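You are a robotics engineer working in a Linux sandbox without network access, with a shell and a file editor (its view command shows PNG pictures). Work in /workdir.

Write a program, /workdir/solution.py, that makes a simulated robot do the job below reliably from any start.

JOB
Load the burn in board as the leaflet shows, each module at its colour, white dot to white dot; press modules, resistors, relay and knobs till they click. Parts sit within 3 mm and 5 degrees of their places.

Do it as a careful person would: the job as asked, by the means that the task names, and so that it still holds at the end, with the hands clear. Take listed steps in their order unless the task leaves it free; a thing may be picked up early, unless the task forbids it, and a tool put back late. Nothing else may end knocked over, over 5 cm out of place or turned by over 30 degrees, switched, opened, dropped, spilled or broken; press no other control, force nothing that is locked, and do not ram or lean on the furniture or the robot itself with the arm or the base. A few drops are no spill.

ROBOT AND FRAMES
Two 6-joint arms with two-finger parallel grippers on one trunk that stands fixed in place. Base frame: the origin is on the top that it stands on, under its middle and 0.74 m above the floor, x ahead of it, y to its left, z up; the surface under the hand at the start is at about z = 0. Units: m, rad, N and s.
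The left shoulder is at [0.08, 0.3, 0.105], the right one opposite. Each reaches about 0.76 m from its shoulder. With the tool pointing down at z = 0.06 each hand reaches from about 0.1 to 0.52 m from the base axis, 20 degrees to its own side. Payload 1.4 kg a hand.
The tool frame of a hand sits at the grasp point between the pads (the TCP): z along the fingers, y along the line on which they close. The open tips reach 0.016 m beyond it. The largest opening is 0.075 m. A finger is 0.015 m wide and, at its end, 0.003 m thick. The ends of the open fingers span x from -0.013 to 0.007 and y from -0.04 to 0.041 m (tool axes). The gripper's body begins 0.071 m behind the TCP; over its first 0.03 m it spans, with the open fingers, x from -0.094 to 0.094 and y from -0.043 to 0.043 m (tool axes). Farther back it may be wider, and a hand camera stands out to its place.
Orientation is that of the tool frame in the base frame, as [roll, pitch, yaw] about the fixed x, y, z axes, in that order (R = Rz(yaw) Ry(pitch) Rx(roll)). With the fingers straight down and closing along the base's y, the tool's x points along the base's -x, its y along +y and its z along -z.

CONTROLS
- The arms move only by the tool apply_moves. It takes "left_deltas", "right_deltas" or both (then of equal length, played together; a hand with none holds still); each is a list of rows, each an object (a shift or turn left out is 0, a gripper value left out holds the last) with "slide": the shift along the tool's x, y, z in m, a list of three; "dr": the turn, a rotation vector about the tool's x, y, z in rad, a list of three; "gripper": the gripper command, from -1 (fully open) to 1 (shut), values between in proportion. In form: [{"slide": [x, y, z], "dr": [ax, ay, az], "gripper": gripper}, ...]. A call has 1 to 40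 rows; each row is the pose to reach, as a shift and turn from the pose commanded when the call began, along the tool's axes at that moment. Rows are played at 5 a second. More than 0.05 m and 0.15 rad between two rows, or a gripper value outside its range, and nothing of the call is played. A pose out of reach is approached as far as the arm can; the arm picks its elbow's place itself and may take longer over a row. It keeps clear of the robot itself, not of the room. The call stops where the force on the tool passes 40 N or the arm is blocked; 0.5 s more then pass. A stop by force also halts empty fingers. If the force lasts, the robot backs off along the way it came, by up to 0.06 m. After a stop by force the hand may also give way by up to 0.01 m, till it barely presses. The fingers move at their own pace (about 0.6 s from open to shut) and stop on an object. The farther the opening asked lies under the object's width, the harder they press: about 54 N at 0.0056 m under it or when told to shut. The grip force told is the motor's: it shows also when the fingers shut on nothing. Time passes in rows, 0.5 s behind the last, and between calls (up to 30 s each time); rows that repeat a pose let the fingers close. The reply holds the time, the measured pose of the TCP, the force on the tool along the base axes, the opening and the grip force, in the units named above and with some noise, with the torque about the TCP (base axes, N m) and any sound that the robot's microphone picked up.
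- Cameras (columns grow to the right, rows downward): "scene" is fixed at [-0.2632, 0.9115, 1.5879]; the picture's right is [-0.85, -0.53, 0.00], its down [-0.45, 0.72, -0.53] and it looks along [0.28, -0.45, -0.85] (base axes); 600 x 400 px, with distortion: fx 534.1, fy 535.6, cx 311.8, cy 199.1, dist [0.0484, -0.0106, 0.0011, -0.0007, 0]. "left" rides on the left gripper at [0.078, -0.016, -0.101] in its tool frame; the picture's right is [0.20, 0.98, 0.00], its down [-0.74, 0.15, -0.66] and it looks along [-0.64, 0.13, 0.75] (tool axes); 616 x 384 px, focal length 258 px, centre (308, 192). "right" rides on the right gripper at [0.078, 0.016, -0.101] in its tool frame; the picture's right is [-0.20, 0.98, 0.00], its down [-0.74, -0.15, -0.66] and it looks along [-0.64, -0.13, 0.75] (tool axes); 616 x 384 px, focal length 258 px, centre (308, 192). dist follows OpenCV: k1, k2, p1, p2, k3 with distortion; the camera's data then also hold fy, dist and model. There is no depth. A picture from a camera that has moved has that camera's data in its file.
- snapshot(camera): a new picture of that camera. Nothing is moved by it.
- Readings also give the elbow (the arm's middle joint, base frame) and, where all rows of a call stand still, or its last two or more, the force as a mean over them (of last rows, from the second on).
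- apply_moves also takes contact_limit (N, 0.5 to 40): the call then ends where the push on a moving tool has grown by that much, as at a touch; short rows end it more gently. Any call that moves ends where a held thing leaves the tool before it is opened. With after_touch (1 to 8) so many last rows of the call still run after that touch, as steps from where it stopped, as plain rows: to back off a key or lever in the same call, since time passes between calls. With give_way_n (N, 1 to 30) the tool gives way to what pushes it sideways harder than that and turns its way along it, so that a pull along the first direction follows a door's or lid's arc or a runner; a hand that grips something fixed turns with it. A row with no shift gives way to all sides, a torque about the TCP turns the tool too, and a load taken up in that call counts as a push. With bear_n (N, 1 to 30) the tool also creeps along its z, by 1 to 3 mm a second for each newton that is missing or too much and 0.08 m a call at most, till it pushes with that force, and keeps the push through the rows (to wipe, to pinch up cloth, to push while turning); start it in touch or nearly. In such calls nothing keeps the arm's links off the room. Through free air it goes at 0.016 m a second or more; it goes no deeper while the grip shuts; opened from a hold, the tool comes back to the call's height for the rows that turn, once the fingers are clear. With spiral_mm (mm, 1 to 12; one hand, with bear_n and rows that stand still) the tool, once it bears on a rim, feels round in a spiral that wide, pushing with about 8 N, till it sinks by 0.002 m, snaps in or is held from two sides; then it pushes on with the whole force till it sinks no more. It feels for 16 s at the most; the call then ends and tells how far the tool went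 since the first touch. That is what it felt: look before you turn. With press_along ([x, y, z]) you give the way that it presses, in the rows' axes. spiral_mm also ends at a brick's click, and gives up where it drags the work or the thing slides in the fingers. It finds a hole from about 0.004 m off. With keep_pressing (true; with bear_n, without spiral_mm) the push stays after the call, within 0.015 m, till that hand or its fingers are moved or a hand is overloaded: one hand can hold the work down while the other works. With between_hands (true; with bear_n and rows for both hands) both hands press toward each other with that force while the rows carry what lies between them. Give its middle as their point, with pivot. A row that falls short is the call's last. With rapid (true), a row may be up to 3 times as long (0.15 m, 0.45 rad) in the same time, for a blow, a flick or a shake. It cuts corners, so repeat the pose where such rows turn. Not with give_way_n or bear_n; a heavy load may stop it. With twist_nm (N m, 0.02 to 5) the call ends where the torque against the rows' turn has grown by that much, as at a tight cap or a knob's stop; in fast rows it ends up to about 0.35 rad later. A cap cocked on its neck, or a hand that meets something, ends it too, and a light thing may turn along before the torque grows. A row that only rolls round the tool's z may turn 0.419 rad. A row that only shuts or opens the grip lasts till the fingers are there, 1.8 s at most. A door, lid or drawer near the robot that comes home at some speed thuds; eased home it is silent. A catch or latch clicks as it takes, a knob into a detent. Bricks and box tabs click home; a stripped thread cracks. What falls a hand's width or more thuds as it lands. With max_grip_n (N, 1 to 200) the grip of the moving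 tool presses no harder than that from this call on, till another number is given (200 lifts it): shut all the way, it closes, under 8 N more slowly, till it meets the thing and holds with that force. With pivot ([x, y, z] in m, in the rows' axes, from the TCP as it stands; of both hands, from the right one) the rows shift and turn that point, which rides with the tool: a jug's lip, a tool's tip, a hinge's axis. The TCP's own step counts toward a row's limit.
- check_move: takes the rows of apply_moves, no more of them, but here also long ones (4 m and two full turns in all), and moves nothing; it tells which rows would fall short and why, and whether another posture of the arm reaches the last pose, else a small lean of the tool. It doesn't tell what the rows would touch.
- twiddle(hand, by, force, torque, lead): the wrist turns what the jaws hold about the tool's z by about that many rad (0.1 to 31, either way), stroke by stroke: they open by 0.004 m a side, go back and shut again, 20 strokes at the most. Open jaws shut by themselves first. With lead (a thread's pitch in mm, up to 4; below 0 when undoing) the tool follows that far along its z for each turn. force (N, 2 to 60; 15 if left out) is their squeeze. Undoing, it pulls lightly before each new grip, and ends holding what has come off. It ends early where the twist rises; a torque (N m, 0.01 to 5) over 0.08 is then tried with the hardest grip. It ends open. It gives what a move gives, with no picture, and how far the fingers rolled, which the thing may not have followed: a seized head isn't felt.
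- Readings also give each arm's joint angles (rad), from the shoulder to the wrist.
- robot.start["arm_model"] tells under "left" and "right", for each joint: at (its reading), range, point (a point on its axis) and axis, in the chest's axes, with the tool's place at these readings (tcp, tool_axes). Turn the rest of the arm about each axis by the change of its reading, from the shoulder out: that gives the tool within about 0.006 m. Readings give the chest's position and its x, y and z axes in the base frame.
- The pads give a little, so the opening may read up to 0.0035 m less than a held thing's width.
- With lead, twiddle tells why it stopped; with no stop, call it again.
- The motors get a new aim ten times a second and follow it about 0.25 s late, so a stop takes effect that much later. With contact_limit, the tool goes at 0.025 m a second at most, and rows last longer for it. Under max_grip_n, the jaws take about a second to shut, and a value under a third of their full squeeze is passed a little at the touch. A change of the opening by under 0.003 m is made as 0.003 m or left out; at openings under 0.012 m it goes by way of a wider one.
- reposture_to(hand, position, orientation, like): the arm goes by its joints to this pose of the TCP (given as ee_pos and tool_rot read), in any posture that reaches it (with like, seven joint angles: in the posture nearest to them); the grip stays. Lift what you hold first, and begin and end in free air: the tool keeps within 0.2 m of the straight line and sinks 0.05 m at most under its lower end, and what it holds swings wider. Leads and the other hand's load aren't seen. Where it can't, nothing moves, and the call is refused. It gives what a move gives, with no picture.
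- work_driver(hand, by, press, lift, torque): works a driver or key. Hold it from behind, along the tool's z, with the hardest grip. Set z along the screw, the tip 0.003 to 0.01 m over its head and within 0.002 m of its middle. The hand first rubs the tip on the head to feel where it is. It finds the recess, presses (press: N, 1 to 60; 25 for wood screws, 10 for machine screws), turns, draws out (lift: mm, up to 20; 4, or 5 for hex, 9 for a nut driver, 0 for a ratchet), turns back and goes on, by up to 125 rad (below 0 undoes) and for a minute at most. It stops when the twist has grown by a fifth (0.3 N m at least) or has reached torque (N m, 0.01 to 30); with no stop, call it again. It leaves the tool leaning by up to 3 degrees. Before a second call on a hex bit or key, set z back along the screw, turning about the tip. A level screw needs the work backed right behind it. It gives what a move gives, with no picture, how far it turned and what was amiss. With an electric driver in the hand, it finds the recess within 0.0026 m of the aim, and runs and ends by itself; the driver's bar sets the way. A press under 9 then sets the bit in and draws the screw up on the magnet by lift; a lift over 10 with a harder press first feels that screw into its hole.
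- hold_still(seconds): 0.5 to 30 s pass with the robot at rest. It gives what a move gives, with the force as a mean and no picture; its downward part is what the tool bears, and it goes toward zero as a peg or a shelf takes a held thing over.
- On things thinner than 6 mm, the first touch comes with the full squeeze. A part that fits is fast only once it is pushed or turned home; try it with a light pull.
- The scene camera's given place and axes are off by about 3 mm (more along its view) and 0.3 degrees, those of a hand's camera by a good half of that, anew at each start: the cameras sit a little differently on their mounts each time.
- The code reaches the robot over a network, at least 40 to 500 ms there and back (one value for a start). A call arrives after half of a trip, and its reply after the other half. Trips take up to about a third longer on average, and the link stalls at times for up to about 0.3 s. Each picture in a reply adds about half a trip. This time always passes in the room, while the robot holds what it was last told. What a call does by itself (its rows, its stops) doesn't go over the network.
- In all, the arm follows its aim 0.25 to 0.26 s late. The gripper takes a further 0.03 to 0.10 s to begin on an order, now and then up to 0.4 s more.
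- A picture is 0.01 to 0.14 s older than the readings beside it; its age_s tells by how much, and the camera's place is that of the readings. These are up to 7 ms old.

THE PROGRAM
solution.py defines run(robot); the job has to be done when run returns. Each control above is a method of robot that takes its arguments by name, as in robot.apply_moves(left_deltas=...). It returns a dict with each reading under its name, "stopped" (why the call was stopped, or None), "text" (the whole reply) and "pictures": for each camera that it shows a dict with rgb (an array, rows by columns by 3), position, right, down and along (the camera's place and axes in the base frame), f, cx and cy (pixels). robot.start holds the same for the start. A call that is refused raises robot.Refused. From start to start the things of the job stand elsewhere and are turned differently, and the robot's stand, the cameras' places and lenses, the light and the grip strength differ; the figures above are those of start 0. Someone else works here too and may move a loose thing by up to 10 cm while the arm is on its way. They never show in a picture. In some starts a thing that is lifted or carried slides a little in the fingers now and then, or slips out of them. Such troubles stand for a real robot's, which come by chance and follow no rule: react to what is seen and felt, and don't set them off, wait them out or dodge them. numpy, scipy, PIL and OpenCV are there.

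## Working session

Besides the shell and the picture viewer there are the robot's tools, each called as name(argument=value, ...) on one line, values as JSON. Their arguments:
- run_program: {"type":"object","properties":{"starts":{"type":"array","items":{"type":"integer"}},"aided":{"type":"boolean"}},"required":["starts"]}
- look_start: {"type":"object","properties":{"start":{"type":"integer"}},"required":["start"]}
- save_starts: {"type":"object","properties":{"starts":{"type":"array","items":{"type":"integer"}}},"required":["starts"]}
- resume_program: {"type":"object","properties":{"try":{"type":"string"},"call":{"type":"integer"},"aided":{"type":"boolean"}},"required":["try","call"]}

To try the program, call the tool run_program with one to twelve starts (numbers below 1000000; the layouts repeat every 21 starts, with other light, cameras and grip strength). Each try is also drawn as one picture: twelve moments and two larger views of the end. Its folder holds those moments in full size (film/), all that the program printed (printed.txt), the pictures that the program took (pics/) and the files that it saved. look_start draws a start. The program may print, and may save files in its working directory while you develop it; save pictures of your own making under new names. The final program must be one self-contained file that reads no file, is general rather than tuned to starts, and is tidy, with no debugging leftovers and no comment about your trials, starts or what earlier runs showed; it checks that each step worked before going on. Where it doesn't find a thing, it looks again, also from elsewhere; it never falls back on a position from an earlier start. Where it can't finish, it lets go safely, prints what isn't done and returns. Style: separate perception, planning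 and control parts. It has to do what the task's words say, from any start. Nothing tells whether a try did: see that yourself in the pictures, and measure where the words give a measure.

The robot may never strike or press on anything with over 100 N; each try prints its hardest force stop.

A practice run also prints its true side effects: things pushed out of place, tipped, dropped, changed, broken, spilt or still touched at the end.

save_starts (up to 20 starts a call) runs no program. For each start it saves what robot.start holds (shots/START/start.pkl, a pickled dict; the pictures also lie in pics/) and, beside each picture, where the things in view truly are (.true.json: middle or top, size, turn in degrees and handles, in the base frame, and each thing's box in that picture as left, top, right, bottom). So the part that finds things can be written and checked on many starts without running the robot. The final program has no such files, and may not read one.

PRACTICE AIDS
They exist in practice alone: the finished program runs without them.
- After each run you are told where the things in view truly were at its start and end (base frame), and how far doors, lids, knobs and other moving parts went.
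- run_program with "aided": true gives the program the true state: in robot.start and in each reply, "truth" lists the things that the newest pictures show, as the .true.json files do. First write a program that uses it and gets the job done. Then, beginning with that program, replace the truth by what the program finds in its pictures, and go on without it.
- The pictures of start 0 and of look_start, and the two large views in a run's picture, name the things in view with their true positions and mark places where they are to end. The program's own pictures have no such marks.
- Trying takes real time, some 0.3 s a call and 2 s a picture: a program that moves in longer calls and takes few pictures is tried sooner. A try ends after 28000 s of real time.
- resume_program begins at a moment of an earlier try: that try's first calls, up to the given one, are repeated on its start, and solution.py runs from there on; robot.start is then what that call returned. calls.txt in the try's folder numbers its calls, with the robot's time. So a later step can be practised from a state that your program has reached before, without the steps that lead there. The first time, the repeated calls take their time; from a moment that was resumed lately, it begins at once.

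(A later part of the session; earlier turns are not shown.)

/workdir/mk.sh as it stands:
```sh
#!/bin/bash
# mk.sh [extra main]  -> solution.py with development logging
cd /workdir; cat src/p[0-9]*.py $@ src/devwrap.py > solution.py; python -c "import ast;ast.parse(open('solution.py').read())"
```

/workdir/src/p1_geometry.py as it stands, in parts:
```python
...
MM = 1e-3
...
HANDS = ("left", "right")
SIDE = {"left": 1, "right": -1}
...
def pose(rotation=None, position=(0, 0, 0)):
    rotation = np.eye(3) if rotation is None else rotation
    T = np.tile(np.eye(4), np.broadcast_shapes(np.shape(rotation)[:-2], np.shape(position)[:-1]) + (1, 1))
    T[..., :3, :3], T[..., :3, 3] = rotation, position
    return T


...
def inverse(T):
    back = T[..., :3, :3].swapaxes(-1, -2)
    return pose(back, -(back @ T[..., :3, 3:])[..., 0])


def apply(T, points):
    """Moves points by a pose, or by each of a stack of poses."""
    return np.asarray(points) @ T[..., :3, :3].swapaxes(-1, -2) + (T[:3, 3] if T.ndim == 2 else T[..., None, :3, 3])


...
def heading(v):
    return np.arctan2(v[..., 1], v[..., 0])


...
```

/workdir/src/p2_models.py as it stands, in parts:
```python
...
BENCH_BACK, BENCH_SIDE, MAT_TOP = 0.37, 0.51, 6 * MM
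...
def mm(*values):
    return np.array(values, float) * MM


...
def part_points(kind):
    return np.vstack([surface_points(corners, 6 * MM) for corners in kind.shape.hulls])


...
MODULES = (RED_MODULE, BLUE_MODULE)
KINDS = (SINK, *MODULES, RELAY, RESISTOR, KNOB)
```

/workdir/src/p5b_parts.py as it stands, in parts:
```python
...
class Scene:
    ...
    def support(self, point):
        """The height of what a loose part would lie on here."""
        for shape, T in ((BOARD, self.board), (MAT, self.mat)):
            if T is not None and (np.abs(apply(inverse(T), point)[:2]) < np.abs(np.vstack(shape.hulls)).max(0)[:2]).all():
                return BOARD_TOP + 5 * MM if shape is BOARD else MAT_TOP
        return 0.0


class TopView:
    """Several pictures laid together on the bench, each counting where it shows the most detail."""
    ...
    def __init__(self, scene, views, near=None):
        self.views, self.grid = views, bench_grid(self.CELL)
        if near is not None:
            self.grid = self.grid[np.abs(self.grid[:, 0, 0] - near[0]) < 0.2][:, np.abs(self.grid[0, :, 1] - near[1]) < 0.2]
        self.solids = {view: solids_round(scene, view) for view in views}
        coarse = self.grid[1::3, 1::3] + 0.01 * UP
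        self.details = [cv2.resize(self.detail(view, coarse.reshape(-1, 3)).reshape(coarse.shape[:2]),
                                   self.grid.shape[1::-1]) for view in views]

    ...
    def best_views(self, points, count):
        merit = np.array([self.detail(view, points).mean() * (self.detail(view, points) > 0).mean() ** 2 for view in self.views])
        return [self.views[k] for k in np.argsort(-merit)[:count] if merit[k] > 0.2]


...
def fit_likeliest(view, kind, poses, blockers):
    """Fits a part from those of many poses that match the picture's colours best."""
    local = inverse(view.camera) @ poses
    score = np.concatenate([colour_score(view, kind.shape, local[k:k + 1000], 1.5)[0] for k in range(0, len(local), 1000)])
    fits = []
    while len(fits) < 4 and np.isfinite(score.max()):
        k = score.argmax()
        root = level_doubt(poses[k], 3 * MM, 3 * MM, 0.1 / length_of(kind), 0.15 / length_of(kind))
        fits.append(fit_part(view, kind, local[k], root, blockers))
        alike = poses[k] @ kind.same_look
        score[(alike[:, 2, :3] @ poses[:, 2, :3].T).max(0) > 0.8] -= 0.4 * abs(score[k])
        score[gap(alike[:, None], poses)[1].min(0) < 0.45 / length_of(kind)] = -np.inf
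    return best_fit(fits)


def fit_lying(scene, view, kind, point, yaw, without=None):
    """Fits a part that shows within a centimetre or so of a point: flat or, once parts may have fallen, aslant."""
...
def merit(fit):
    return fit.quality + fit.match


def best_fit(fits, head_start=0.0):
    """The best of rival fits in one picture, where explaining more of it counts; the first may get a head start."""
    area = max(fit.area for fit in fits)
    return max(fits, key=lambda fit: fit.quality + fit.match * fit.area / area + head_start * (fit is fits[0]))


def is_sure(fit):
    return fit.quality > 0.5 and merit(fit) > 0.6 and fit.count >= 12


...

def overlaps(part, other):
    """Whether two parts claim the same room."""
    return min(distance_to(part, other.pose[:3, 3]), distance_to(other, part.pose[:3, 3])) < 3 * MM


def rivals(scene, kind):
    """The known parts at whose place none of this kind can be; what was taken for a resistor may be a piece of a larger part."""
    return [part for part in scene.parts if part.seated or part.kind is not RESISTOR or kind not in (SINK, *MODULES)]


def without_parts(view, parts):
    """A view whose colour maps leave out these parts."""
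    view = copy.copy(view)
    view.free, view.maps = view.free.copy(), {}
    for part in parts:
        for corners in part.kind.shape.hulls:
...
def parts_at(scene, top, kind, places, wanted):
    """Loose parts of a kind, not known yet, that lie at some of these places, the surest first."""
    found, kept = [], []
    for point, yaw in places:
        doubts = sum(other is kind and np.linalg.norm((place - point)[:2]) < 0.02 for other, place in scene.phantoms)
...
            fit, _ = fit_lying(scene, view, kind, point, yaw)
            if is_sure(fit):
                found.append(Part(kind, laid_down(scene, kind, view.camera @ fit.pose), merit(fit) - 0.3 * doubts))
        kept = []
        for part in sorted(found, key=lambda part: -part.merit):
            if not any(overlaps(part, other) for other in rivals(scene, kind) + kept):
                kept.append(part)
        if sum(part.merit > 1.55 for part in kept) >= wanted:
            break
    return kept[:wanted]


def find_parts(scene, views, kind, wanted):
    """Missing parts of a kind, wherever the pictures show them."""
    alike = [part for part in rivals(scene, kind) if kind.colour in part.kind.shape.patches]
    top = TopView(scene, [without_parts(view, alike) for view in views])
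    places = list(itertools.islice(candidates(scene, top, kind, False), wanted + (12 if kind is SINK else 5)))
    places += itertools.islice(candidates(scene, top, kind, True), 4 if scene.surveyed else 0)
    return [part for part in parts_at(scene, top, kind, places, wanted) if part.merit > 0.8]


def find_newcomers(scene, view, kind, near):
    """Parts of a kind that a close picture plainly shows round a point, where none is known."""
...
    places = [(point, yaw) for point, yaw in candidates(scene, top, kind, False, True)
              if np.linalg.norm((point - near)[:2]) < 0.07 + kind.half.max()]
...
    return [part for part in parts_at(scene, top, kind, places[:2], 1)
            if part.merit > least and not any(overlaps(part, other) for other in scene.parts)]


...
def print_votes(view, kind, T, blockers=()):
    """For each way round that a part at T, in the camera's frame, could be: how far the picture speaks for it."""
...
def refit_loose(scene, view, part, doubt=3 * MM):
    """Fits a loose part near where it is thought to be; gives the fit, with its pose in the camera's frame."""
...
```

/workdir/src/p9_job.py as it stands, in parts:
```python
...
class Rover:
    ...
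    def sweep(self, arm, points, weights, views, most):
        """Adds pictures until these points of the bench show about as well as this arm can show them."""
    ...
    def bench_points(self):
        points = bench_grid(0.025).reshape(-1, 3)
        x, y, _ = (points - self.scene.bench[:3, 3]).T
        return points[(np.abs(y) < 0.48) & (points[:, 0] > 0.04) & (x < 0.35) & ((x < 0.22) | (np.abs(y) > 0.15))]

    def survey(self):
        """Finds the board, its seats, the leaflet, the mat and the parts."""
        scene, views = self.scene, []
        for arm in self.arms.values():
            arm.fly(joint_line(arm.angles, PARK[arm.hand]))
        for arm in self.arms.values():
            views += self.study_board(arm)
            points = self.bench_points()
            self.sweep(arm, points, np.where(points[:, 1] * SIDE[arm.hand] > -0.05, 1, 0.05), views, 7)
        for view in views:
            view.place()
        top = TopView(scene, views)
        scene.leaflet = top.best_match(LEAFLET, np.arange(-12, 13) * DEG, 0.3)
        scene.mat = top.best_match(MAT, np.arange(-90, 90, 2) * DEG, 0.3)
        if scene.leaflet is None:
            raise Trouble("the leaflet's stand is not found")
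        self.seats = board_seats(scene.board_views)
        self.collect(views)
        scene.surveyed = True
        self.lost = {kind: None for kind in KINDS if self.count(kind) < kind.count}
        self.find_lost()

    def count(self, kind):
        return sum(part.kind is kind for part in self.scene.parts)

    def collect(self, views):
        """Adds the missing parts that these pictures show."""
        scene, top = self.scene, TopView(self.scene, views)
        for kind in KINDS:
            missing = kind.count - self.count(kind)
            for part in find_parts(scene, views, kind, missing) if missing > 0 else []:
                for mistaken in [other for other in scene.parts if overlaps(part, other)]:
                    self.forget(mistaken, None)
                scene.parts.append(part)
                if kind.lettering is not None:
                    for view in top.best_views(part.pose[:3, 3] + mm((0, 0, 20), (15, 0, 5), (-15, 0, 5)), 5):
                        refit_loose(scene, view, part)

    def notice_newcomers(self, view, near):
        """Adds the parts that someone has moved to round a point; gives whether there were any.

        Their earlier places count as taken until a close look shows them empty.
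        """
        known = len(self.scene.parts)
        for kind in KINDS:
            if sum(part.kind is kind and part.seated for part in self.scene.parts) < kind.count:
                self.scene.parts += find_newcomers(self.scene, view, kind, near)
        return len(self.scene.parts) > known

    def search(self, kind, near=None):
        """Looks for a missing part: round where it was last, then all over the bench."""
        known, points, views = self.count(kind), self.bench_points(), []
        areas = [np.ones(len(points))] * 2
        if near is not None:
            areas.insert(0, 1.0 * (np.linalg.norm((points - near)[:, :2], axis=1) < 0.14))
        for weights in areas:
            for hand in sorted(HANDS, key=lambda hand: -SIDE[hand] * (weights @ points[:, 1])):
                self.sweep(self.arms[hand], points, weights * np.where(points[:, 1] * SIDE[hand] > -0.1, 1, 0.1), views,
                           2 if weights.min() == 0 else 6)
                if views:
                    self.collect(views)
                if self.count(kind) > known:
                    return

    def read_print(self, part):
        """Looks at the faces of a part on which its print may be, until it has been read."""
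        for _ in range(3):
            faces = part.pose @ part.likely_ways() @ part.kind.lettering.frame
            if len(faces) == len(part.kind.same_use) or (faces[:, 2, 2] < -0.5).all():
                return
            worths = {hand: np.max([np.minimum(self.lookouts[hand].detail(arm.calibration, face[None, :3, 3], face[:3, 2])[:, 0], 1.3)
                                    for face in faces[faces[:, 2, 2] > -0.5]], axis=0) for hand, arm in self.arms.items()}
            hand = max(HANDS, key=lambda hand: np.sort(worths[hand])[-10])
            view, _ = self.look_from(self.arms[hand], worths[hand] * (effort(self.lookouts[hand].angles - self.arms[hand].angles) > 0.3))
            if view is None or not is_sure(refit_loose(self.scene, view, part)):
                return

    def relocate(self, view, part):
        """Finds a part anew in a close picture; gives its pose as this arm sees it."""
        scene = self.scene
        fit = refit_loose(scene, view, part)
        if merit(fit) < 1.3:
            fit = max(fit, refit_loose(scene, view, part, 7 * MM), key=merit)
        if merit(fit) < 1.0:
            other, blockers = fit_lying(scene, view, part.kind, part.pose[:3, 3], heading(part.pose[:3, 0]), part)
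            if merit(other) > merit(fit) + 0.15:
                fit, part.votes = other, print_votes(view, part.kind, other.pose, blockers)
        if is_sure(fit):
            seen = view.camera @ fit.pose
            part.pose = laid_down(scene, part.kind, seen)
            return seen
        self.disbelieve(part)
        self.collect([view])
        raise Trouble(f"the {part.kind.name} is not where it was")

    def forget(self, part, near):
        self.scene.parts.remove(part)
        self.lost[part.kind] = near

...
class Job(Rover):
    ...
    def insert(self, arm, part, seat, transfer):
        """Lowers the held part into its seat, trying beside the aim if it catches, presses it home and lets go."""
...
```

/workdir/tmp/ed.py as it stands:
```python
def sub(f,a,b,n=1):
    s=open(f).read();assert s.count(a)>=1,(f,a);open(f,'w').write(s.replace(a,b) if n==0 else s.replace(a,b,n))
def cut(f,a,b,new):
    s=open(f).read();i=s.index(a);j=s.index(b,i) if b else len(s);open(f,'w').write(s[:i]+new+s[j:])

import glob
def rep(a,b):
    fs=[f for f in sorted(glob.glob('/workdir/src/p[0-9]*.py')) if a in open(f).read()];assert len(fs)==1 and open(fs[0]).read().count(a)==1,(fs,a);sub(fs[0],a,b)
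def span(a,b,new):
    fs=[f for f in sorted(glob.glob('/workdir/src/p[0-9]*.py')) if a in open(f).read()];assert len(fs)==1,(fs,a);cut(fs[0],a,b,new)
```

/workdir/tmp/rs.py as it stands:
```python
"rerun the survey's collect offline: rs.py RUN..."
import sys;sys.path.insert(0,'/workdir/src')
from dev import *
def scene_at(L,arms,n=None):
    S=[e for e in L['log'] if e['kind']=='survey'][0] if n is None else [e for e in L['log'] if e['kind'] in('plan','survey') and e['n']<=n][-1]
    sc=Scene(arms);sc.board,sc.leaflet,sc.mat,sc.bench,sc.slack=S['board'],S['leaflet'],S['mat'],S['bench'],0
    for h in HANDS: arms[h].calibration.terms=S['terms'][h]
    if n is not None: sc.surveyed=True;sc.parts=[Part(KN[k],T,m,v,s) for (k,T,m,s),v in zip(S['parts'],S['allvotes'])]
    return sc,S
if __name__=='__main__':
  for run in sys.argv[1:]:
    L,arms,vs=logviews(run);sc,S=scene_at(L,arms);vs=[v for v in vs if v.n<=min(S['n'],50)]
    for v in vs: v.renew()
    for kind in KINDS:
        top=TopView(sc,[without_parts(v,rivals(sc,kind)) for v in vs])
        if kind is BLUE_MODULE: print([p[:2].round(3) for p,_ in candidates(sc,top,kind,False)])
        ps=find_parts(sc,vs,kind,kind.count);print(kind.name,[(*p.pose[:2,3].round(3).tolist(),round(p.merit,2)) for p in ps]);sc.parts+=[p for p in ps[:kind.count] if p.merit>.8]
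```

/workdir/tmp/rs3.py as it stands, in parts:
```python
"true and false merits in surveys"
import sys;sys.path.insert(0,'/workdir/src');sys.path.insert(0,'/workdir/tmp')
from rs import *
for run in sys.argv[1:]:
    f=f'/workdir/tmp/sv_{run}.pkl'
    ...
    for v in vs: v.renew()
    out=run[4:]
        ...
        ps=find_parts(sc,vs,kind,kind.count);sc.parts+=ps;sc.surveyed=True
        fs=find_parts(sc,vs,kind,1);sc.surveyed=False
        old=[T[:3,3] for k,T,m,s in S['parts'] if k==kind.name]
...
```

```bash
cd /workdir; PYTHONPATH=tmp python - <<'E'
from ed import *
rep("-= 0.4 * abs(score[k])","-= 0.2 * abs(score[k])")
rep("while len(fits) < 4 and np.isfinite","while len(fits) < 5 and np.isfinite")
span('def overlaps(','def rivals','''def overlaps(part, other):
    """Whether two parts claim the same room."""
    core = np.clip(part_points(other.kind), 4 * MM - other.kind.half, other.kind.half - 4 * MM)
    return (np.abs(apply(inverse(part.pose) @ other.pose, core)) < part.kind.half).all(1).any()


def credit(scene, kind, fit, point):
    """How far a fit speaks for a part at a new place: little else is so coloured, but much is black or white."""
    doubts = sum(other is kind and np.linalg.norm((place - point)[:2]) < 0.02 for other, place in scene.phantoms)
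    if kind.colour not in ("black", "white"):
        return merit(fit) + 0.35 - 0.25 * doubts
    return merit(fit) - 0.25 * (doubts + (scene.support(point) > MAT_TOP))


''')
rep('''        doubts = sum(other is kind and np.linalg.norm((place - point)[:2]) < 0.02 for other, place in scene.phantoms)
        for view in''','''        for view in''')
rep('merit(fit) - 0.3 * doubts))','credit(scene, kind, fit, point)))')
rep('''    return [part for part in parts_at(scene, top, kind, places, wanted) if part.merit > 0.8]
''','''    return parts_at(scene, top, kind, places, wanted)
''')
rep('''    least = 1.4 if kind.colour in ("white", "black") else 0.9
''','')
rep('if part.merit > least and not','if part.merit > 1.4 and not')
span('    def collect(self, views):','    def notice_newcomers','''    def collect(self, views, least):
        """Adds the missing parts that these pictures show with at least this merit."""
        scene, top = self.scene, TopView(self.scene, views)
        for kind in KINDS:
            missing = kind.count - self.count(kind)
            for part in find_parts(scene, views, kind, missing) if missing > 0 else []:
                if part.merit < least:
                    break
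                for mistaken in [other for other in scene.parts if overlaps(part, other)]:
                    self.forget(mistaken, None)
                scene.parts.append(part)
                if kind.lettering is not None:
                    for view in top.best_views(part.pose[:3, 3] + mm((0, 0, 20), (15, 0, 5), (-15, 0, 5)), 5):
                        refit_loose(scene, view, part)

''')
span('    def search(self, kind, near=None):','    def read_print','''    def search(self, kind, near=None):
        """Looks for a missing part: round where it was last, then all over the bench, and ever less choosy."""
        known, points, views = self.count(kind), self.bench_points(), []
        stages = [(np.ones(len(points)), 6, least) for least in (1.25, 1.1)]
        if near is not None:
            stages.insert(0, (1.0 * (np.linalg.norm((points - near)[:, :2], axis=1) < 0.14), 2, 1.3))
        for weights, most, least in stages:
            for hand in sorted(HANDS, key=lambda hand: -SIDE[hand] * (weights @ points[:, 1])):
                taken = len(views)
                self.sweep(self.arms[hand], points, weights * np.where(points[:, 1] * SIDE[hand] > -0.1, 1, 0.1), views, most)
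                if len(views) > taken:
                    self.collect(views, least)
                if self.count(kind) > known:
                    return
        if views:
            self.collect(views, 0.7)

''')
rep("        self.collect(views)\n        scene.surveyed","        self.collect(views, 1.0)\n        scene.surveyed")
rep("self.collect([view])","self.collect([view], 1.4)")
span('        if merit(fit) < 1.3:\n            fit = max(fit, refit_loose','        if is_sure(fit):\n            seen = view.camera','''        if merit(fit) < 1.3:
            fit = best_fit([fit, refit_loose(scene, view, part, 7 * MM)])
        if merit(fit) < (1.1 if part.kind in MODULES else 1.5):
            other, blockers = fit_lying(scene, view, part.kind, part.pose[:3, 3], heading(part.pose[:3, 0]), part)
            if best_fit([fit, other], 0.12) is other:
                fit, part.votes = other, print_votes(view, part.kind, other.pose, blockers)
''')
E
sed -i 's/fs=find_parts(sc,vs,kind,1);/fs=[p for p in find_parts(sc,vs,kind,1) if p.merit>1.05];/' tmp/rs3.py
(python tmp/rs3.py 016_start{7,8,10} 015_start6  > tmp/o1 2>&1 & python tmp/rs3.py 016_start{11,12,13,14} > tmp/o2 2>&1; wait); cat tmp/o1 tmp/o2 | sed 's/  */ /g; s/0\././g'
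```

```text
start7 | heat 2 1.84 | red 4 1.90 | blue 3 1.85 F1.84[.18 .09 .01] | rela 1 2.20 | resi 4 1.57 F1.13[ .16 -.21 .03] | knob 4 1.30 F1.14[ .31 -.01 .03]
start8 | heat 2 1.84 | red 4 1.39 new[.512 .239 .009] F1.74[.49 .24 .02] | blue 4 1.92 | rela 1 2.20 | resi 4 1.63 | knob 4 1.63
start10 | heat 2 1.89 | red 4 1.79 new[.603 .369 .009] | blue 4 1.64 | rela 1 1.96 | resi 4 1.73 | knob 4 1.43 F1.20[.42 .14 .04]
start6 | heat 2 1.08 | red 4 1.94 | blue 3 1.77 new[.14 .052 .006] F1.98[.25 .13 .01] | rela 1 1.96 new[ .453 -.282 .011] | resi 4 1.68 new[.483 .067 .006] | knob 4 1.41
start11 | heat 2 1.80 | red 4 1.76 | blue 4 1.76 | rela 1 1.91 | resi 4 1.53 | knob 4 1.61
start12 | heat 2 1.86 | red 4 1.65 | blue 4 1.86 | rela 1 2.07 | resi 4 1.62 | knob 4 1.46 F1.09[ .41 -.09 .03]
start13 | heat 2 1.78 | red 4 1.87 | blue 4 1.91 | rela 1 2.11 | resi 4 1.82 new[.347 .202 .012] | knob 4 1.55
start14 | heat 2 1.87 | red 4 1.69 new[.663 .245 .009] | blue 4 1.78 | rela 1 2.12 | resi 4 1.83 | knob 4 1.54 F1.14[.42 .03 .03]
```

```bash
cd /workdir; ./mk.sh; python tmp/undef.py; wc -l src/*.py; ls runs | tail -12
```

```text
undefined set()
unused []
write-only attributes {'chain'}
unknown attributes set()
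    73 src/dev.py
    94 src/devwrap.py
    35 src/exp1.py
    34 src/exp2.py
    27 src/exp3.py
    16 src/exp4.py
    64 src/exp5.py
    27 src/exp6.py
    17 src/exp7.py
    80 src/explib.py
    22 src/fake.py
   281 src/p1_geometry.py
   254 src/p2_models.py
   170 src/p3_kinematics.py
   248 src/p4_vision.py
   118 src/p5_perceive.py
   432 src/p5b_parts.py
   126 src/p6_paths.py
   264 src/p7_grips.py
   206 src/p8_arm.py
   552 src/p9_job.py
  3140 total
014_start2
014_start3
015_start4
015_start6
016_start10
016_start11
016_start12
016_start13
016_start14
016_start7
016_start8
016_start9
```

```bash
cd /workdir; cat src/p5b_parts.py
```

```text
@dataclass(eq=False)
class Part:
    """A part as it was last seen; votes tell which of the ways that look alike its print speaks for."""
    kind: Kind
    pose: np.ndarray
    merit: float
    votes: np.ndarray = 0.0
    seated: bool = False

    def likely_ways(self):
        votes = self.votes + np.zeros(len(self.kind.same_look))
        return self.kind.same_look[votes > votes.max() - 1]

    def goals(self, place):
        """The poses in which it would be rightly at a place, as far as its print has been read."""
        return place @ self.kind.same_use @ inverse(self.kind.same_look[np.argmax(self.votes)])


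@dataclass(eq=False)
class Seat:
    """Where a part belongs, in the board's frame."""
    name: str
    kind: Kind
    pose: np.ndarray
    part: Part = None


def board_seats(views):
    """The seats in the leaflet's order; the modules' colours are read from the patches before their sockets."""
    sockets = list(itertools.product(ROWS, COLUMNS))
    redness = np.zeros(len(sockets))
    for view, fit in views:
        for k, (y, x) in enumerate(sockets):
            points = np.c_[rectangle(x + PATCH_OFFSET, y + MARK_OFFSET, 9 * MM, 3 * MM), np.zeros(4)]
            local = apply(fit.pose, points)
            shown = view.open_to(local) & ~hidden(points, inverse(fit.pose)[:3, 3], BOARD.planes)
            redness[k] += shown @ sample(view.evidence("red") - view.evidence("blue"), view.pixels(local))
    kinds = [RED_MODULE if value > np.median(redness) else BLUE_MODULE for value in redness]
    places = [(RESISTOR, x, RESISTOR_ROW, SOCKET_FLOOR) for x in COLUMNS]
    places += [(RELAY, RELAY_COLUMN, RESISTOR_ROW, SOCKET_FLOOR)]
    places += [(kind, x, y, SOCKET_FLOOR) for kind, (y, x) in zip(kinds, sockets)]
    places += [(SINK, 0, y, POST_SHOULDER) for y in ROWS]
    places += [(KNOB, x, y, POST_SHOULDER + 5 * MM) for y in ROWS for x in (-POST_COLUMN, POST_COLUMN)]
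    return [Seat(f"{kind.name} {1 + [other[0] for other in places[:k]].count(kind)}", kind, shift(x, y, z + kind.half[2]))
            for k, (kind, x, y, z) in enumerate(places)]


class Scene:
    """What is known of the bench and the things on it."""

    def __init__(self, arms):
        self.arms = arms
        self.bench, self.slack = shift(0.34), 0.1
        self.board = self.leaflet = self.mat = None
        self.parts, self.board_views, self.phantoms = [], [], []
        self.surveyed = False

    def loaded_board(self):
        """The board's shape with the parts that sit on it; the heat sinks have play, so their edges don't count."""
        shape = copy.deepcopy(BOARD)
        for part in self.parts:
            if part.seated:
                shape.include(part.kind.shape, inverse(self.board) @ part.pose, part.kind is not SINK)
        return shape

    def fixtures(self):
        things = [(STAND, np.eye(4)), (surroundings_shape(self.slack), self.bench)]
        things += [(BOARD, self.board), (LEAFLET, self.leaflet), (MAT, self.mat)]
        return [(shape, T) for shape, T in things if T is not None]

    def things(self, *without):
        return self.fixtures() + [(part.kind.shape, part.pose) for part in self.parts if part not in without]

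    def blockers(self, view, T, radius, things):
        """The solids, in the camera's frame, that may hide a thing of this radius at T."""
        eye, back = view.camera[:3, 3], inverse(view.camera)
        ray = eye + np.linspace(0, 1, 40)[:, None] * (T[:3, 3] - eye)
        planes = np.concatenate([moved_planes(shape.planes, at) for shape, at in things])
        outside = (planes[..., :3] @ ray.T + planes[..., 3:]).max(1).min(1)
        return moved_planes(planes[outside < radius], back)

    def support(self, point):
        """The height of what a loose part would lie on here."""
        for shape, T in ((BOARD, self.board), (MAT, self.mat)):
            if T is not None and (np.abs(apply(inverse(T), point)[:2]) < np.abs(np.vstack(shape.hulls)).max(0)[:2]).all():
                return BOARD_TOP + 5 * MM if shape is BOARD else MAT_TOP
        return 0.0


class TopView:
    """Several pictures laid together on the bench, each counting where it shows the most detail."""

    CELL = 3 * MM

    def __init__(self, scene, views, near=None):
        self.views, self.grid = views, bench_grid(self.CELL)
        if near is not None:
            self.grid = self.grid[np.abs(self.grid[:, 0, 0] - near[0]) < 0.2][:, np.abs(self.grid[0, :, 1] - near[1]) < 0.2]
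        self.solids = {view: solids_round(scene, view) for view in views}
        coarse = self.grid[1::3, 1::3] + 0.01 * UP
        self.details = [cv2.resize(self.detail(view, coarse.reshape(-1, 3)).reshape(coarse.shape[:2]),
                                   self.grid.shape[1::-1]) for view in views]

    def detail(self, view, points):
        """Pixels per mm with which a view shows level faces at these points; 0 where it does not."""
        sight = view.camera[:3, 3] - points
        distance = np.linalg.norm(sight, axis=1)
        shown = view.sees(points)
        shown[shown] = ~hidden(points[shown], view.camera[:3, 3], self.solids[view], -6 * MM)
        return (shown * view.focal[0] * MM / distance * np.sqrt(np.maximum(sight[:, 2] / distance, 0))).astype(np.float32)

    def evidence(self, colour, height, unseen=0.0):
        """A colour's evidence at this height; unseen stands where no picture shows anything."""
        total, weight = unseen * 0.2 ** 4, 0.2 ** 4
        for view, detail in zip(self.views, self.details):
            maps = view.evidence(colour), cv2.GaussianBlur(view.free, (0, 0), 1.0)
            seen, free = from_above(view, maps, self.grid, height) * detail ** 4
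            total, weight = total + seen, weight + free
        return (total / weight).astype(np.float32)

    def matches(self, shape, yaws, height=0.0):
        """For each cell, the best agreement of a level shape that stands there, from -1 to 1, and its yaw."""
        patches = {colour: rows[rows[:, 5] > 0.5] for colour, rows in shape.patches.items()}
        size = int(max(np.linalg.norm(rows[:, :2], axis=1).max() for rows in patches.values()) / self.CELL) + 2
        layers = [(self.evidence(colour, height + z), rows[rows[:, 2].round(2) == z])
                  for colour, rows in patches.items() for z in np.unique(rows[:, 2].round(2))]
        scores = []
        for yaw in yaws:
            score = 0
            for seen, rows in layers:
                kernel = np.zeros((2 * size + 1, 2 * size + 1), np.float32)
                cells = np.round(apply(turn(2, yaw), rows[:, :3])[:, :2] / self.CELL).astype(int) + size
                np.add.at(kernel, tuple(cells.T), rows[:, 6])
                score = score + cv2.filter2D(seen, -1, kernel, borderType=cv2.BORDER_CONSTANT)
            scores.append(score)
        total = sum(np.abs(rows[:, 6]).sum() for _, rows in layers)
        return np.max(scores, axis=0) / total, yaws[np.argmax(scores, axis=0)]

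    def best_match(self, shape, yaws, least):
        score, yaw = self.matches(shape, yaws)
        cell = np.unravel_index(score.argmax(), score.shape)
        return planar(*self.grid[cell][:2], yaw[cell]) if score[cell] > least else None

    def peaks(self, score, least, apart):
        """The cells where a score is greatest within some distance, the best first."""
        size = 2 * int(apart / self.CELL) + 1
        cells = np.argwhere((score >= cv2.dilate(score, np.ones((size, size)))) & (score > least))
        return sorted(map(tuple, cells), key=lambda cell: -score[cell])

    def best_views(self, points, count):
        merit = np.array([self.detail(view, points).mean() * (self.detail(view, points) > 0).mean() ** 2 for view in self.views])
        return [self.views[k] for k in np.argsort(-merit)[:count] if merit[k] > 0.2]


def solids_round(scene, view):
    """The robot's own solids and the leaflet, in the base frame, as they stood for a view."""
    shapes = [(STAND, np.eye(4)), (arm_shape(view.hand, view.angles, False), np.eye(4))]
    shapes += [(arm_shape(hand, angles), np.eye(4)) for hand, angles in view.others.items()]
    shapes += [(LEAFLET, scene.leaflet)] if scene.leaflet is not None else []
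    return np.concatenate([moved_planes(shape.planes, T) for shape, T in shapes])


def level_doubt(T, across, up, tilt, yaw):
    """Independent errors of a pose along the base's axes, as moves in its own frame."""
    return np.kron(np.eye(2), T[:3, :3].T) @ np.diag([across, across, up, tilt, tilt, yaw])


def fit_part(view, kind, guess, root, blockers=None):
    """Fits a part near a guess in the camera's frame; root holds the guess's errors as columns."""
    prior, fits = np.linalg.inv(root @ root.T + 1e-10 * np.eye(6)), []
    starts = [(search_pose(view, kind.shape, guess, root), (3, 2, 1.5, 1.5)), (guess, (5, 4, 3, 2, 1.5, 1.5))]
    if kind is SINK:
        starts += [(T @ shift(y=y), reaches) for T, reaches in starts for y in mm(-9, -4.5, 4.5, 9)]
    for start, reaches in starts:
        fit = fit_edges(view, kind.shape, start, prior, blockers, reaches, anchor=guess)
        score, shown = colour_score(view, kind.shape, fit.pose[None])
        fit.area = max(shown[0], 30)
        fit.match = score[0] / fit.area
        fits.append(fit)
    return best_fit(fits)


def resting(kind, faces, point, support, yaws):
    """Poses of a part that lies at a point with one of these faces up."""
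    tops = np.abs(faces[:, 2, :3]) @ kind.half
    return (pose(None, np.c_[np.tile(point[:2], (len(tops), 1)), support + tops])[:, None] @ turn(2, yaws) @ faces[:, None]).reshape(-1, 4, 4)


def tumbled(kind, flat, ground, count=6000):
    """Poses round these flat ones, most of them aslant, each of which rests on the ground."""
    rng = np.random.default_rng(0)
    poses = flat[rng.integers(len(flat), size=count)]
    turns = rng.standard_normal((count, 3)) * rng.choice((0.2, 1, 1), (count, 1)) * (0.3, 0.3, 0.1) / length_of(kind) ** 0.5
    poses[:, :3, :3] = Rotation.from_rotvec(turns).as_matrix() @ poses[:, :3, :3]
    poses[:, :2, 3] += rng.standard_normal((count, 2)) * 5 * MM
    points = apply(poses, part_points(kind)[::1 + len(part_points(kind)) // 200])
    poses[:, 2, 3] += (ground.height(points) - points[..., 2]).max(1)
    return poses


def length_of(kind):
    """How many times longer than a module a part is, at least 1."""
    return max(kind.half.max() / (20 * MM), 1.0)


def fit_likeliest(view, kind, poses, blockers):
    """Fits a part from those of many poses that match the picture's colours best."""
    local = inverse(view.camera) @ poses
    score = np.concatenate([colour_score(view, kind.shape, local[k:k + 1000], 1.5)[0] for k in range(0, len(local), 1000)])
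    fits = []
    while len(fits) < 5 and np.isfinite(score.max()):
        k = score.argmax()
        root = level_doubt(poses[k], 3 * MM, 3 * MM, 0.1 / length_of(kind), 0.15 / length_of(kind))
        fits.append(fit_part(view, kind, local[k], root, blockers))
        alike = poses[k] @ kind.same_look
        score[(alike[:, 2, :3] @ poses[:, 2, :3].T).max(0) > 0.8] -= 0.2 * abs(score[k])
        score[gap(alike[:, None], poses)[1].min(0) < 0.45 / length_of(kind)] = -np.inf
    return best_fit(fits)


def fit_lying(scene, view, kind, point, yaw, without=None):
    """Fits a part that shows within a centimetre or so of a point: flat or, once parts may have fallen, aslant."""
    things, sight = scene.things(without), point - view.camera[:3, 3]
    blockers = scene.blockers(view, pose(None, point), kind.half.max() * 2, things)
    offsets = pose(None, mm(*itertools.product((-8, -4, 0, 4, 8), (-8, -4, 0, 4, 8), (0,))))
    yaws = yaw + np.arange(0, 360, 360 if kind is SINK else 15) * DEG
    flat = (offsets[:, None] @ resting(kind, kind.lies, point, scene.support(point), yaws)).reshape(-1, 4, 4)
    flat[:, :2, 3] += np.outer(flat[:, 2, 3] - point[2], sight[:2] / min(sight[2], -0.05))
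    fit = fit_likeliest(view, kind, flat, blockers)
    if merit(fit) < 1.5 and scene.surveyed:
        fit = best_fit([fit, fit_likeliest(view, kind, tumbled(kind, flat, Terrain(things)), blockers)], 0.1)
    return fit, blockers


def merit(fit):
    return fit.quality + fit.match


def best_fit(fits, head_start=0.0):
    """The best of rival fits in one picture, where explaining more of it counts; the first may get a head start."""
    area = max(fit.area for fit in fits)
    return max(fits, key=lambda fit: fit.quality + fit.match * fit.area / area + head_start * (fit is fits[0]))


def is_sure(fit):
    return fit.quality > 0.5 and merit(fit) > 0.6 and fit.count >= 12


def distance_to(part, point):
    return np.linalg.norm(np.maximum(np.abs(apply(inverse(part.pose), point)) - part.kind.half, 0))


def overlaps(part, other):
    """Whether two parts claim the same room."""
    core = np.clip(part_points(other.kind), 4 * MM - other.kind.half, other.kind.half - 4 * MM)
    return (np.abs(apply(inverse(part.pose) @ other.pose, core)) < part.kind.half).all(1).any()


def credit(scene, kind, fit, point):
    """How far a fit speaks for a part at a new place: little else is so coloured, but much is black or white."""
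    doubts = sum(other is kind and np.linalg.norm((place - point)[:2]) < 0.02 for other, place in scene.phantoms)
    if kind.colour not in ("black", "white"):
        return merit(fit) + 0.35 - 0.25 * doubts
    return merit(fit) - 0.25 * (doubts + (scene.support(point) > MAT_TOP))


def rivals(scene, kind):
    """The known parts at whose place none of this kind can be; what was taken for a resistor may be a piece of a larger part."""
    return [part for part in scene.parts if part.seated or part.kind is not RESISTOR or kind not in (SINK, *MODULES)]


def without_parts(view, parts):
    """A view whose colour maps leave out these parts."""
    view = copy.copy(view)
    view.free, view.maps = view.free.copy(), {}
    for part in parts:
        for corners in part.kind.shape.hulls:
            local = apply(inverse(view.camera) @ part.pose, corners)
            if local[:, 2].min() > 0.03:
                view.cover(local + 2 * MM * unit(local - local.mean(0)))
    return view


def candidates(scene, top, kind, on_board, plain=False):
    """Places on the bench or the board where the colours hint at a part of this kind, or plainly show one.

    Each comes with a yaw, the likeliest first.
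    """
    height = on_board * (BOARD_TOP + (20 * MM if kind in (SINK, KNOB) else 10 * MM)) + kind.half.min() * (1 if kind is SINK else 1.5)
    if kind is SINK:
        score, yaws = top.matches(kind.shape, np.arange(0, 180, 2) * DEG, height)
        cells = top.peaks(score, 0.2 if plain else -0.1, 0.02)
    else:
        seen, size = top.evidence(kind.colour, height, -1.0), np.median(kind.half) / top.CELL
        if kind in MODULES:
            seen = cv2.morphologyEx(seen, cv2.MORPH_CLOSE, cv2.getStructuringElement(cv2.MORPH_ELLIPSE, (9, 9)))
        score = cv2.GaussianBlur(seen, (0, 0), 0.75 * size) - cv2.GaussianBlur(seen, (0, 0), 2.2 * size)
        cells, yaws = top.peaks(score, 0.5 if plain else 0.2, 0.012), 0 * score
    for cell in cells:
        point = top.grid[cell] + height * UP
        x, y, _ = point - scene.bench[:3, 3]
        if point[0] > 0.03 and x < BENCH_BACK and abs(y) < BENCH_SIDE - 0.02 and (scene.support(point) > MAT_TOP) == on_board:
            if all(distance_to(part, point) > 3 * MM for part in rivals(scene, kind)):
                yield point, yaws[cell]


def parts_at(scene, top, kind, places, wanted):
    """Loose parts of a kind, not known yet, that lie at some of these places, the surest first."""
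    found, kept = [], []
    for point, yaw in places:
        for view in top.best_views(point + mm((0, 0, 10), (15, 0, -4), (-15, 0, -4), (0, 15, -4), (0, -15, -4)), 2):
            fit, _ = fit_lying(scene, view, kind, point, yaw)
            if is_sure(fit):
                found.append(Part(kind, laid_down(scene, kind, view.camera @ fit.pose), credit(scene, kind, fit, point)))
        kept = []
        for part in sorted(found, key=lambda part: -part.merit):
            if not any(overlaps(part, other) for other in rivals(scene, kind) + kept):
                kept.append(part)
        if sum(part.merit > 1.55 for part in kept) >= wanted:
            break
    return kept[:wanted]


def find_parts(scene, views, kind, wanted):
    """Missing parts of a kind, wherever the pictures show them."""
    alike = [part for part in rivals(scene, kind) if kind.colour in part.kind.shape.patches]
    top = TopView(scene, [without_parts(view, alike) for view in views])
    places = list(itertools.islice(candidates(scene, top, kind, False), wanted + (12 if kind is SINK else 5)))
    places += itertools.islice(candidates(scene, top, kind, True), 4 if scene.surveyed else 0)
    return parts_at(scene, top, kind, places, wanted)


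def find_newcomers(scene, view, kind, near):
    """Parts of a kind that a close picture plainly shows round a point, where none is known."""
    top = TopView(scene, [without_parts(view, scene.parts)], near)
    places = [(point, yaw) for point, yaw in candidates(scene, top, kind, False, True)
              if np.linalg.norm((point - near)[:2]) < 0.07 + kind.half.max()]
    return [part for part in parts_at(scene, top, kind, places[:2], 1)
            if part.merit > 1.4 and not any(overlaps(part, other) for other in scene.parts)]


def legibility(view, face, lettering, cell=0.25 * MM):
    """How much better a print, at a pose in the camera's frame, reads this way round than upside down."""
    sheet = np.zeros((80, 400), np.uint8)
    cv2.putText(sheet, lettering.text, (10, 60), cv2.FONT_HERSHEY_SIMPLEX, 2, 255, 7)
    left, top, width, height = cv2.boundingRect(sheet)
    size = np.round(2 * lettering.half / cell).astype(int)
    ink = cv2.resize(sheet[top:top + height, left:left + width], tuple(size), interpolation=cv2.INTER_AREA)
    along, across = np.meshgrid(*((np.arange(count) - (count - 1) / 2) * cell for count in size + (36, 24)))
    uv = view.pixels(apply(face, np.stack([along, -across, 0 * along], -1)))
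    seen = sample(view.rgb, uv)[..., :2].sum(-1)
    seen = cv2.morphologyEx(seen, cv2.MORPH_CLOSE, np.ones((25, 1))) - seen
    blur = 1 / np.linalg.norm([uv[0, 1] - uv[0, 0], uv[1, 0] - uv[0, 0]], axis=1)
    ink = cv2.GaussianBlur(np.pad(ink, 8).astype(np.float32), (0, 0), sigmaX=blur[0], sigmaY=blur[1])
    seen, ink = (image - cv2.GaussianBlur(image, (0, 0), 5) for image in (seen, ink))
    upright, inverted = (cv2.matchTemplate(seen, ink[8:-8, 8:-8][::way, ::way].copy(), cv2.TM_CCOEFF_NORMED).max()
                         for way in (1, -1))
    return (upright - inverted) * ramp(max(upright, inverted), 0.55, 0.75)


def print_votes(view, kind, T, blockers=()):
    """For each way round that a part at T, in the camera's frame, could be: how far the picture speaks for it."""
    votes, lettering = np.zeros(len(kind.same_look)), kind.lettering
    if lettering is None:
        return votes
    along, across = np.meshgrid(np.linspace(-1, 1, 21), (-2.3, -1.9, -0.5, 0, 0.5, 1.9, 2.3))
    points = np.c_[along.ravel() * lettering.half[0], across.ravel() * lettering.half[1], 0 * along.ravel()]
    for (k, way), use in itertools.product(enumerate(kind.same_look), kind.same_use):
        face = T @ (way @ use) @ lettering.frame
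        local = apply(face, points)
        facing = -face[:3, 2] @ unit(face[:3, 3])
        shown = (view.open_to(local) & ~hidden(local, np.zeros(3), blockers)).reshape(along.shape).all(0)
        if facing > 0.25 and shown.mean() > 0.4:
            rows = sample(view.rgb, view.pixels(local)).sum(1).reshape(along.shape)[:, shown].mean(1)
            darkness = 1 - rows[2:5].mean() / min(rows[:2].mean(), rows[5:].mean())
            detail = view.focal[0] * MM / np.linalg.norm(face[:3, 3]) * facing
            vote = np.clip(darkness / 0.04 - 1, -1, 2)
            if vote > 0 and shown.mean() > 0.7:
                vote += 5 * legibility(view, face, lettering)
            votes[k] += vote * ramp(detail, 0.25, 0.9) * shown.mean()
    return votes


def refit_loose(scene, view, part, doubt=3 * MM):
    """Fits a loose part near where it is thought to be; gives the fit, with its pose in the camera's frame."""
    blockers = scene.blockers(view, part.pose, part.kind.half.max() * 1.5, scene.things(part))
    corners = apply(part.pose, np.array(list(itertools.product((-1, 1), repeat=3))) * (part.kind.half + 4 * MM))
    supports, long = [scene.support(corner) for corner in corners], length_of(part.kind)
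    uneven = np.ptp(supports) > 0 or max(supports) > MAT_TOP or gap(part.pose, levelled(part.pose))[1] > 0.05
    root = level_doubt(part.pose, doubt, 3 * MM if uneven else 1.5 * MM, (0.12 if uneven else 0.012) / long ** 0.5, doubt / (40 * MM) / long)
    fit = fit_part(view, part.kind, inverse(view.camera) @ part.pose, root, blockers)
    if is_sure(fit):
        part.votes = part.votes + print_votes(view, part.kind, fit.pose, blockers)
    return fit


def laid_down(scene, kind, T):
    """The pose of a part that lies flat on what is under it, if T is nearly that; else T."""
    flat = levelled(T)
    flat[2, 3] = scene.support(T[:3, 3]) + np.abs(flat[2, :3]) @ kind.half
    return flat if flat[2, 3] < BOARD_TOP + 5 * MM and gap(flat, T)[0] < 4 * MM and gap(flat, T)[1] * kind.half.max() < 1.5 * MM else T


def fit_held(view, kind, held):
    """Fits a part between the fingers; held is its likely pose in the tool's frame."""
    fits = []
    for slide in (1, 3):
        pivot = apply(inverse(held), (0, 0, 10 * MM))
        swing = 0.03 if kind is SINK else 0.06
        doubt = np.diag([1.5 * MM * slide, 0.7 * MM, 1.5 * MM * slide, 0.01, swing * slide, 0.01])
        root = adjoint(pose(held[:3, :3].T, pivot)) @ doubt
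        fits.append(fit_part(view, kind, inverse(view.mount) @ held, root))
        if merit(fits[-1]) > 1.3:
            break
    return best_fit(fits)


def fit_loaded_board(scene, view, blockers=None):
    """Fits the board, with what sits on it, near where it is thought to be."""
    shape, guess = scene.loaded_board(), inverse(view.camera) @ scene.board
    fit = search_board(view, shape, guess, 1, blockers)
    return fit if board_is_sure(fit) else search_board(view, shape, guess, 4, blockers)


def fit_seated(scene, view, part, board):
    """Fits a part at its seat; board is the board's pose in the camera's frame."""
    placed = board @ inverse(scene.board)
    things = [(BOARD, scene.board)] + [(other.kind.shape, other.pose) for other in scene.parts if other.seated and other is not part]
    blockers = np.concatenate([moved_planes(shape.planes, placed @ T) for shape, T in things])
    return fit_part(view, part.kind, placed @ part.pose, level_doubt(part.pose, 0.5 * MM, 3 * MM, 0.4 * MM / part.kind.half.max(), 0.01), blockers)
```

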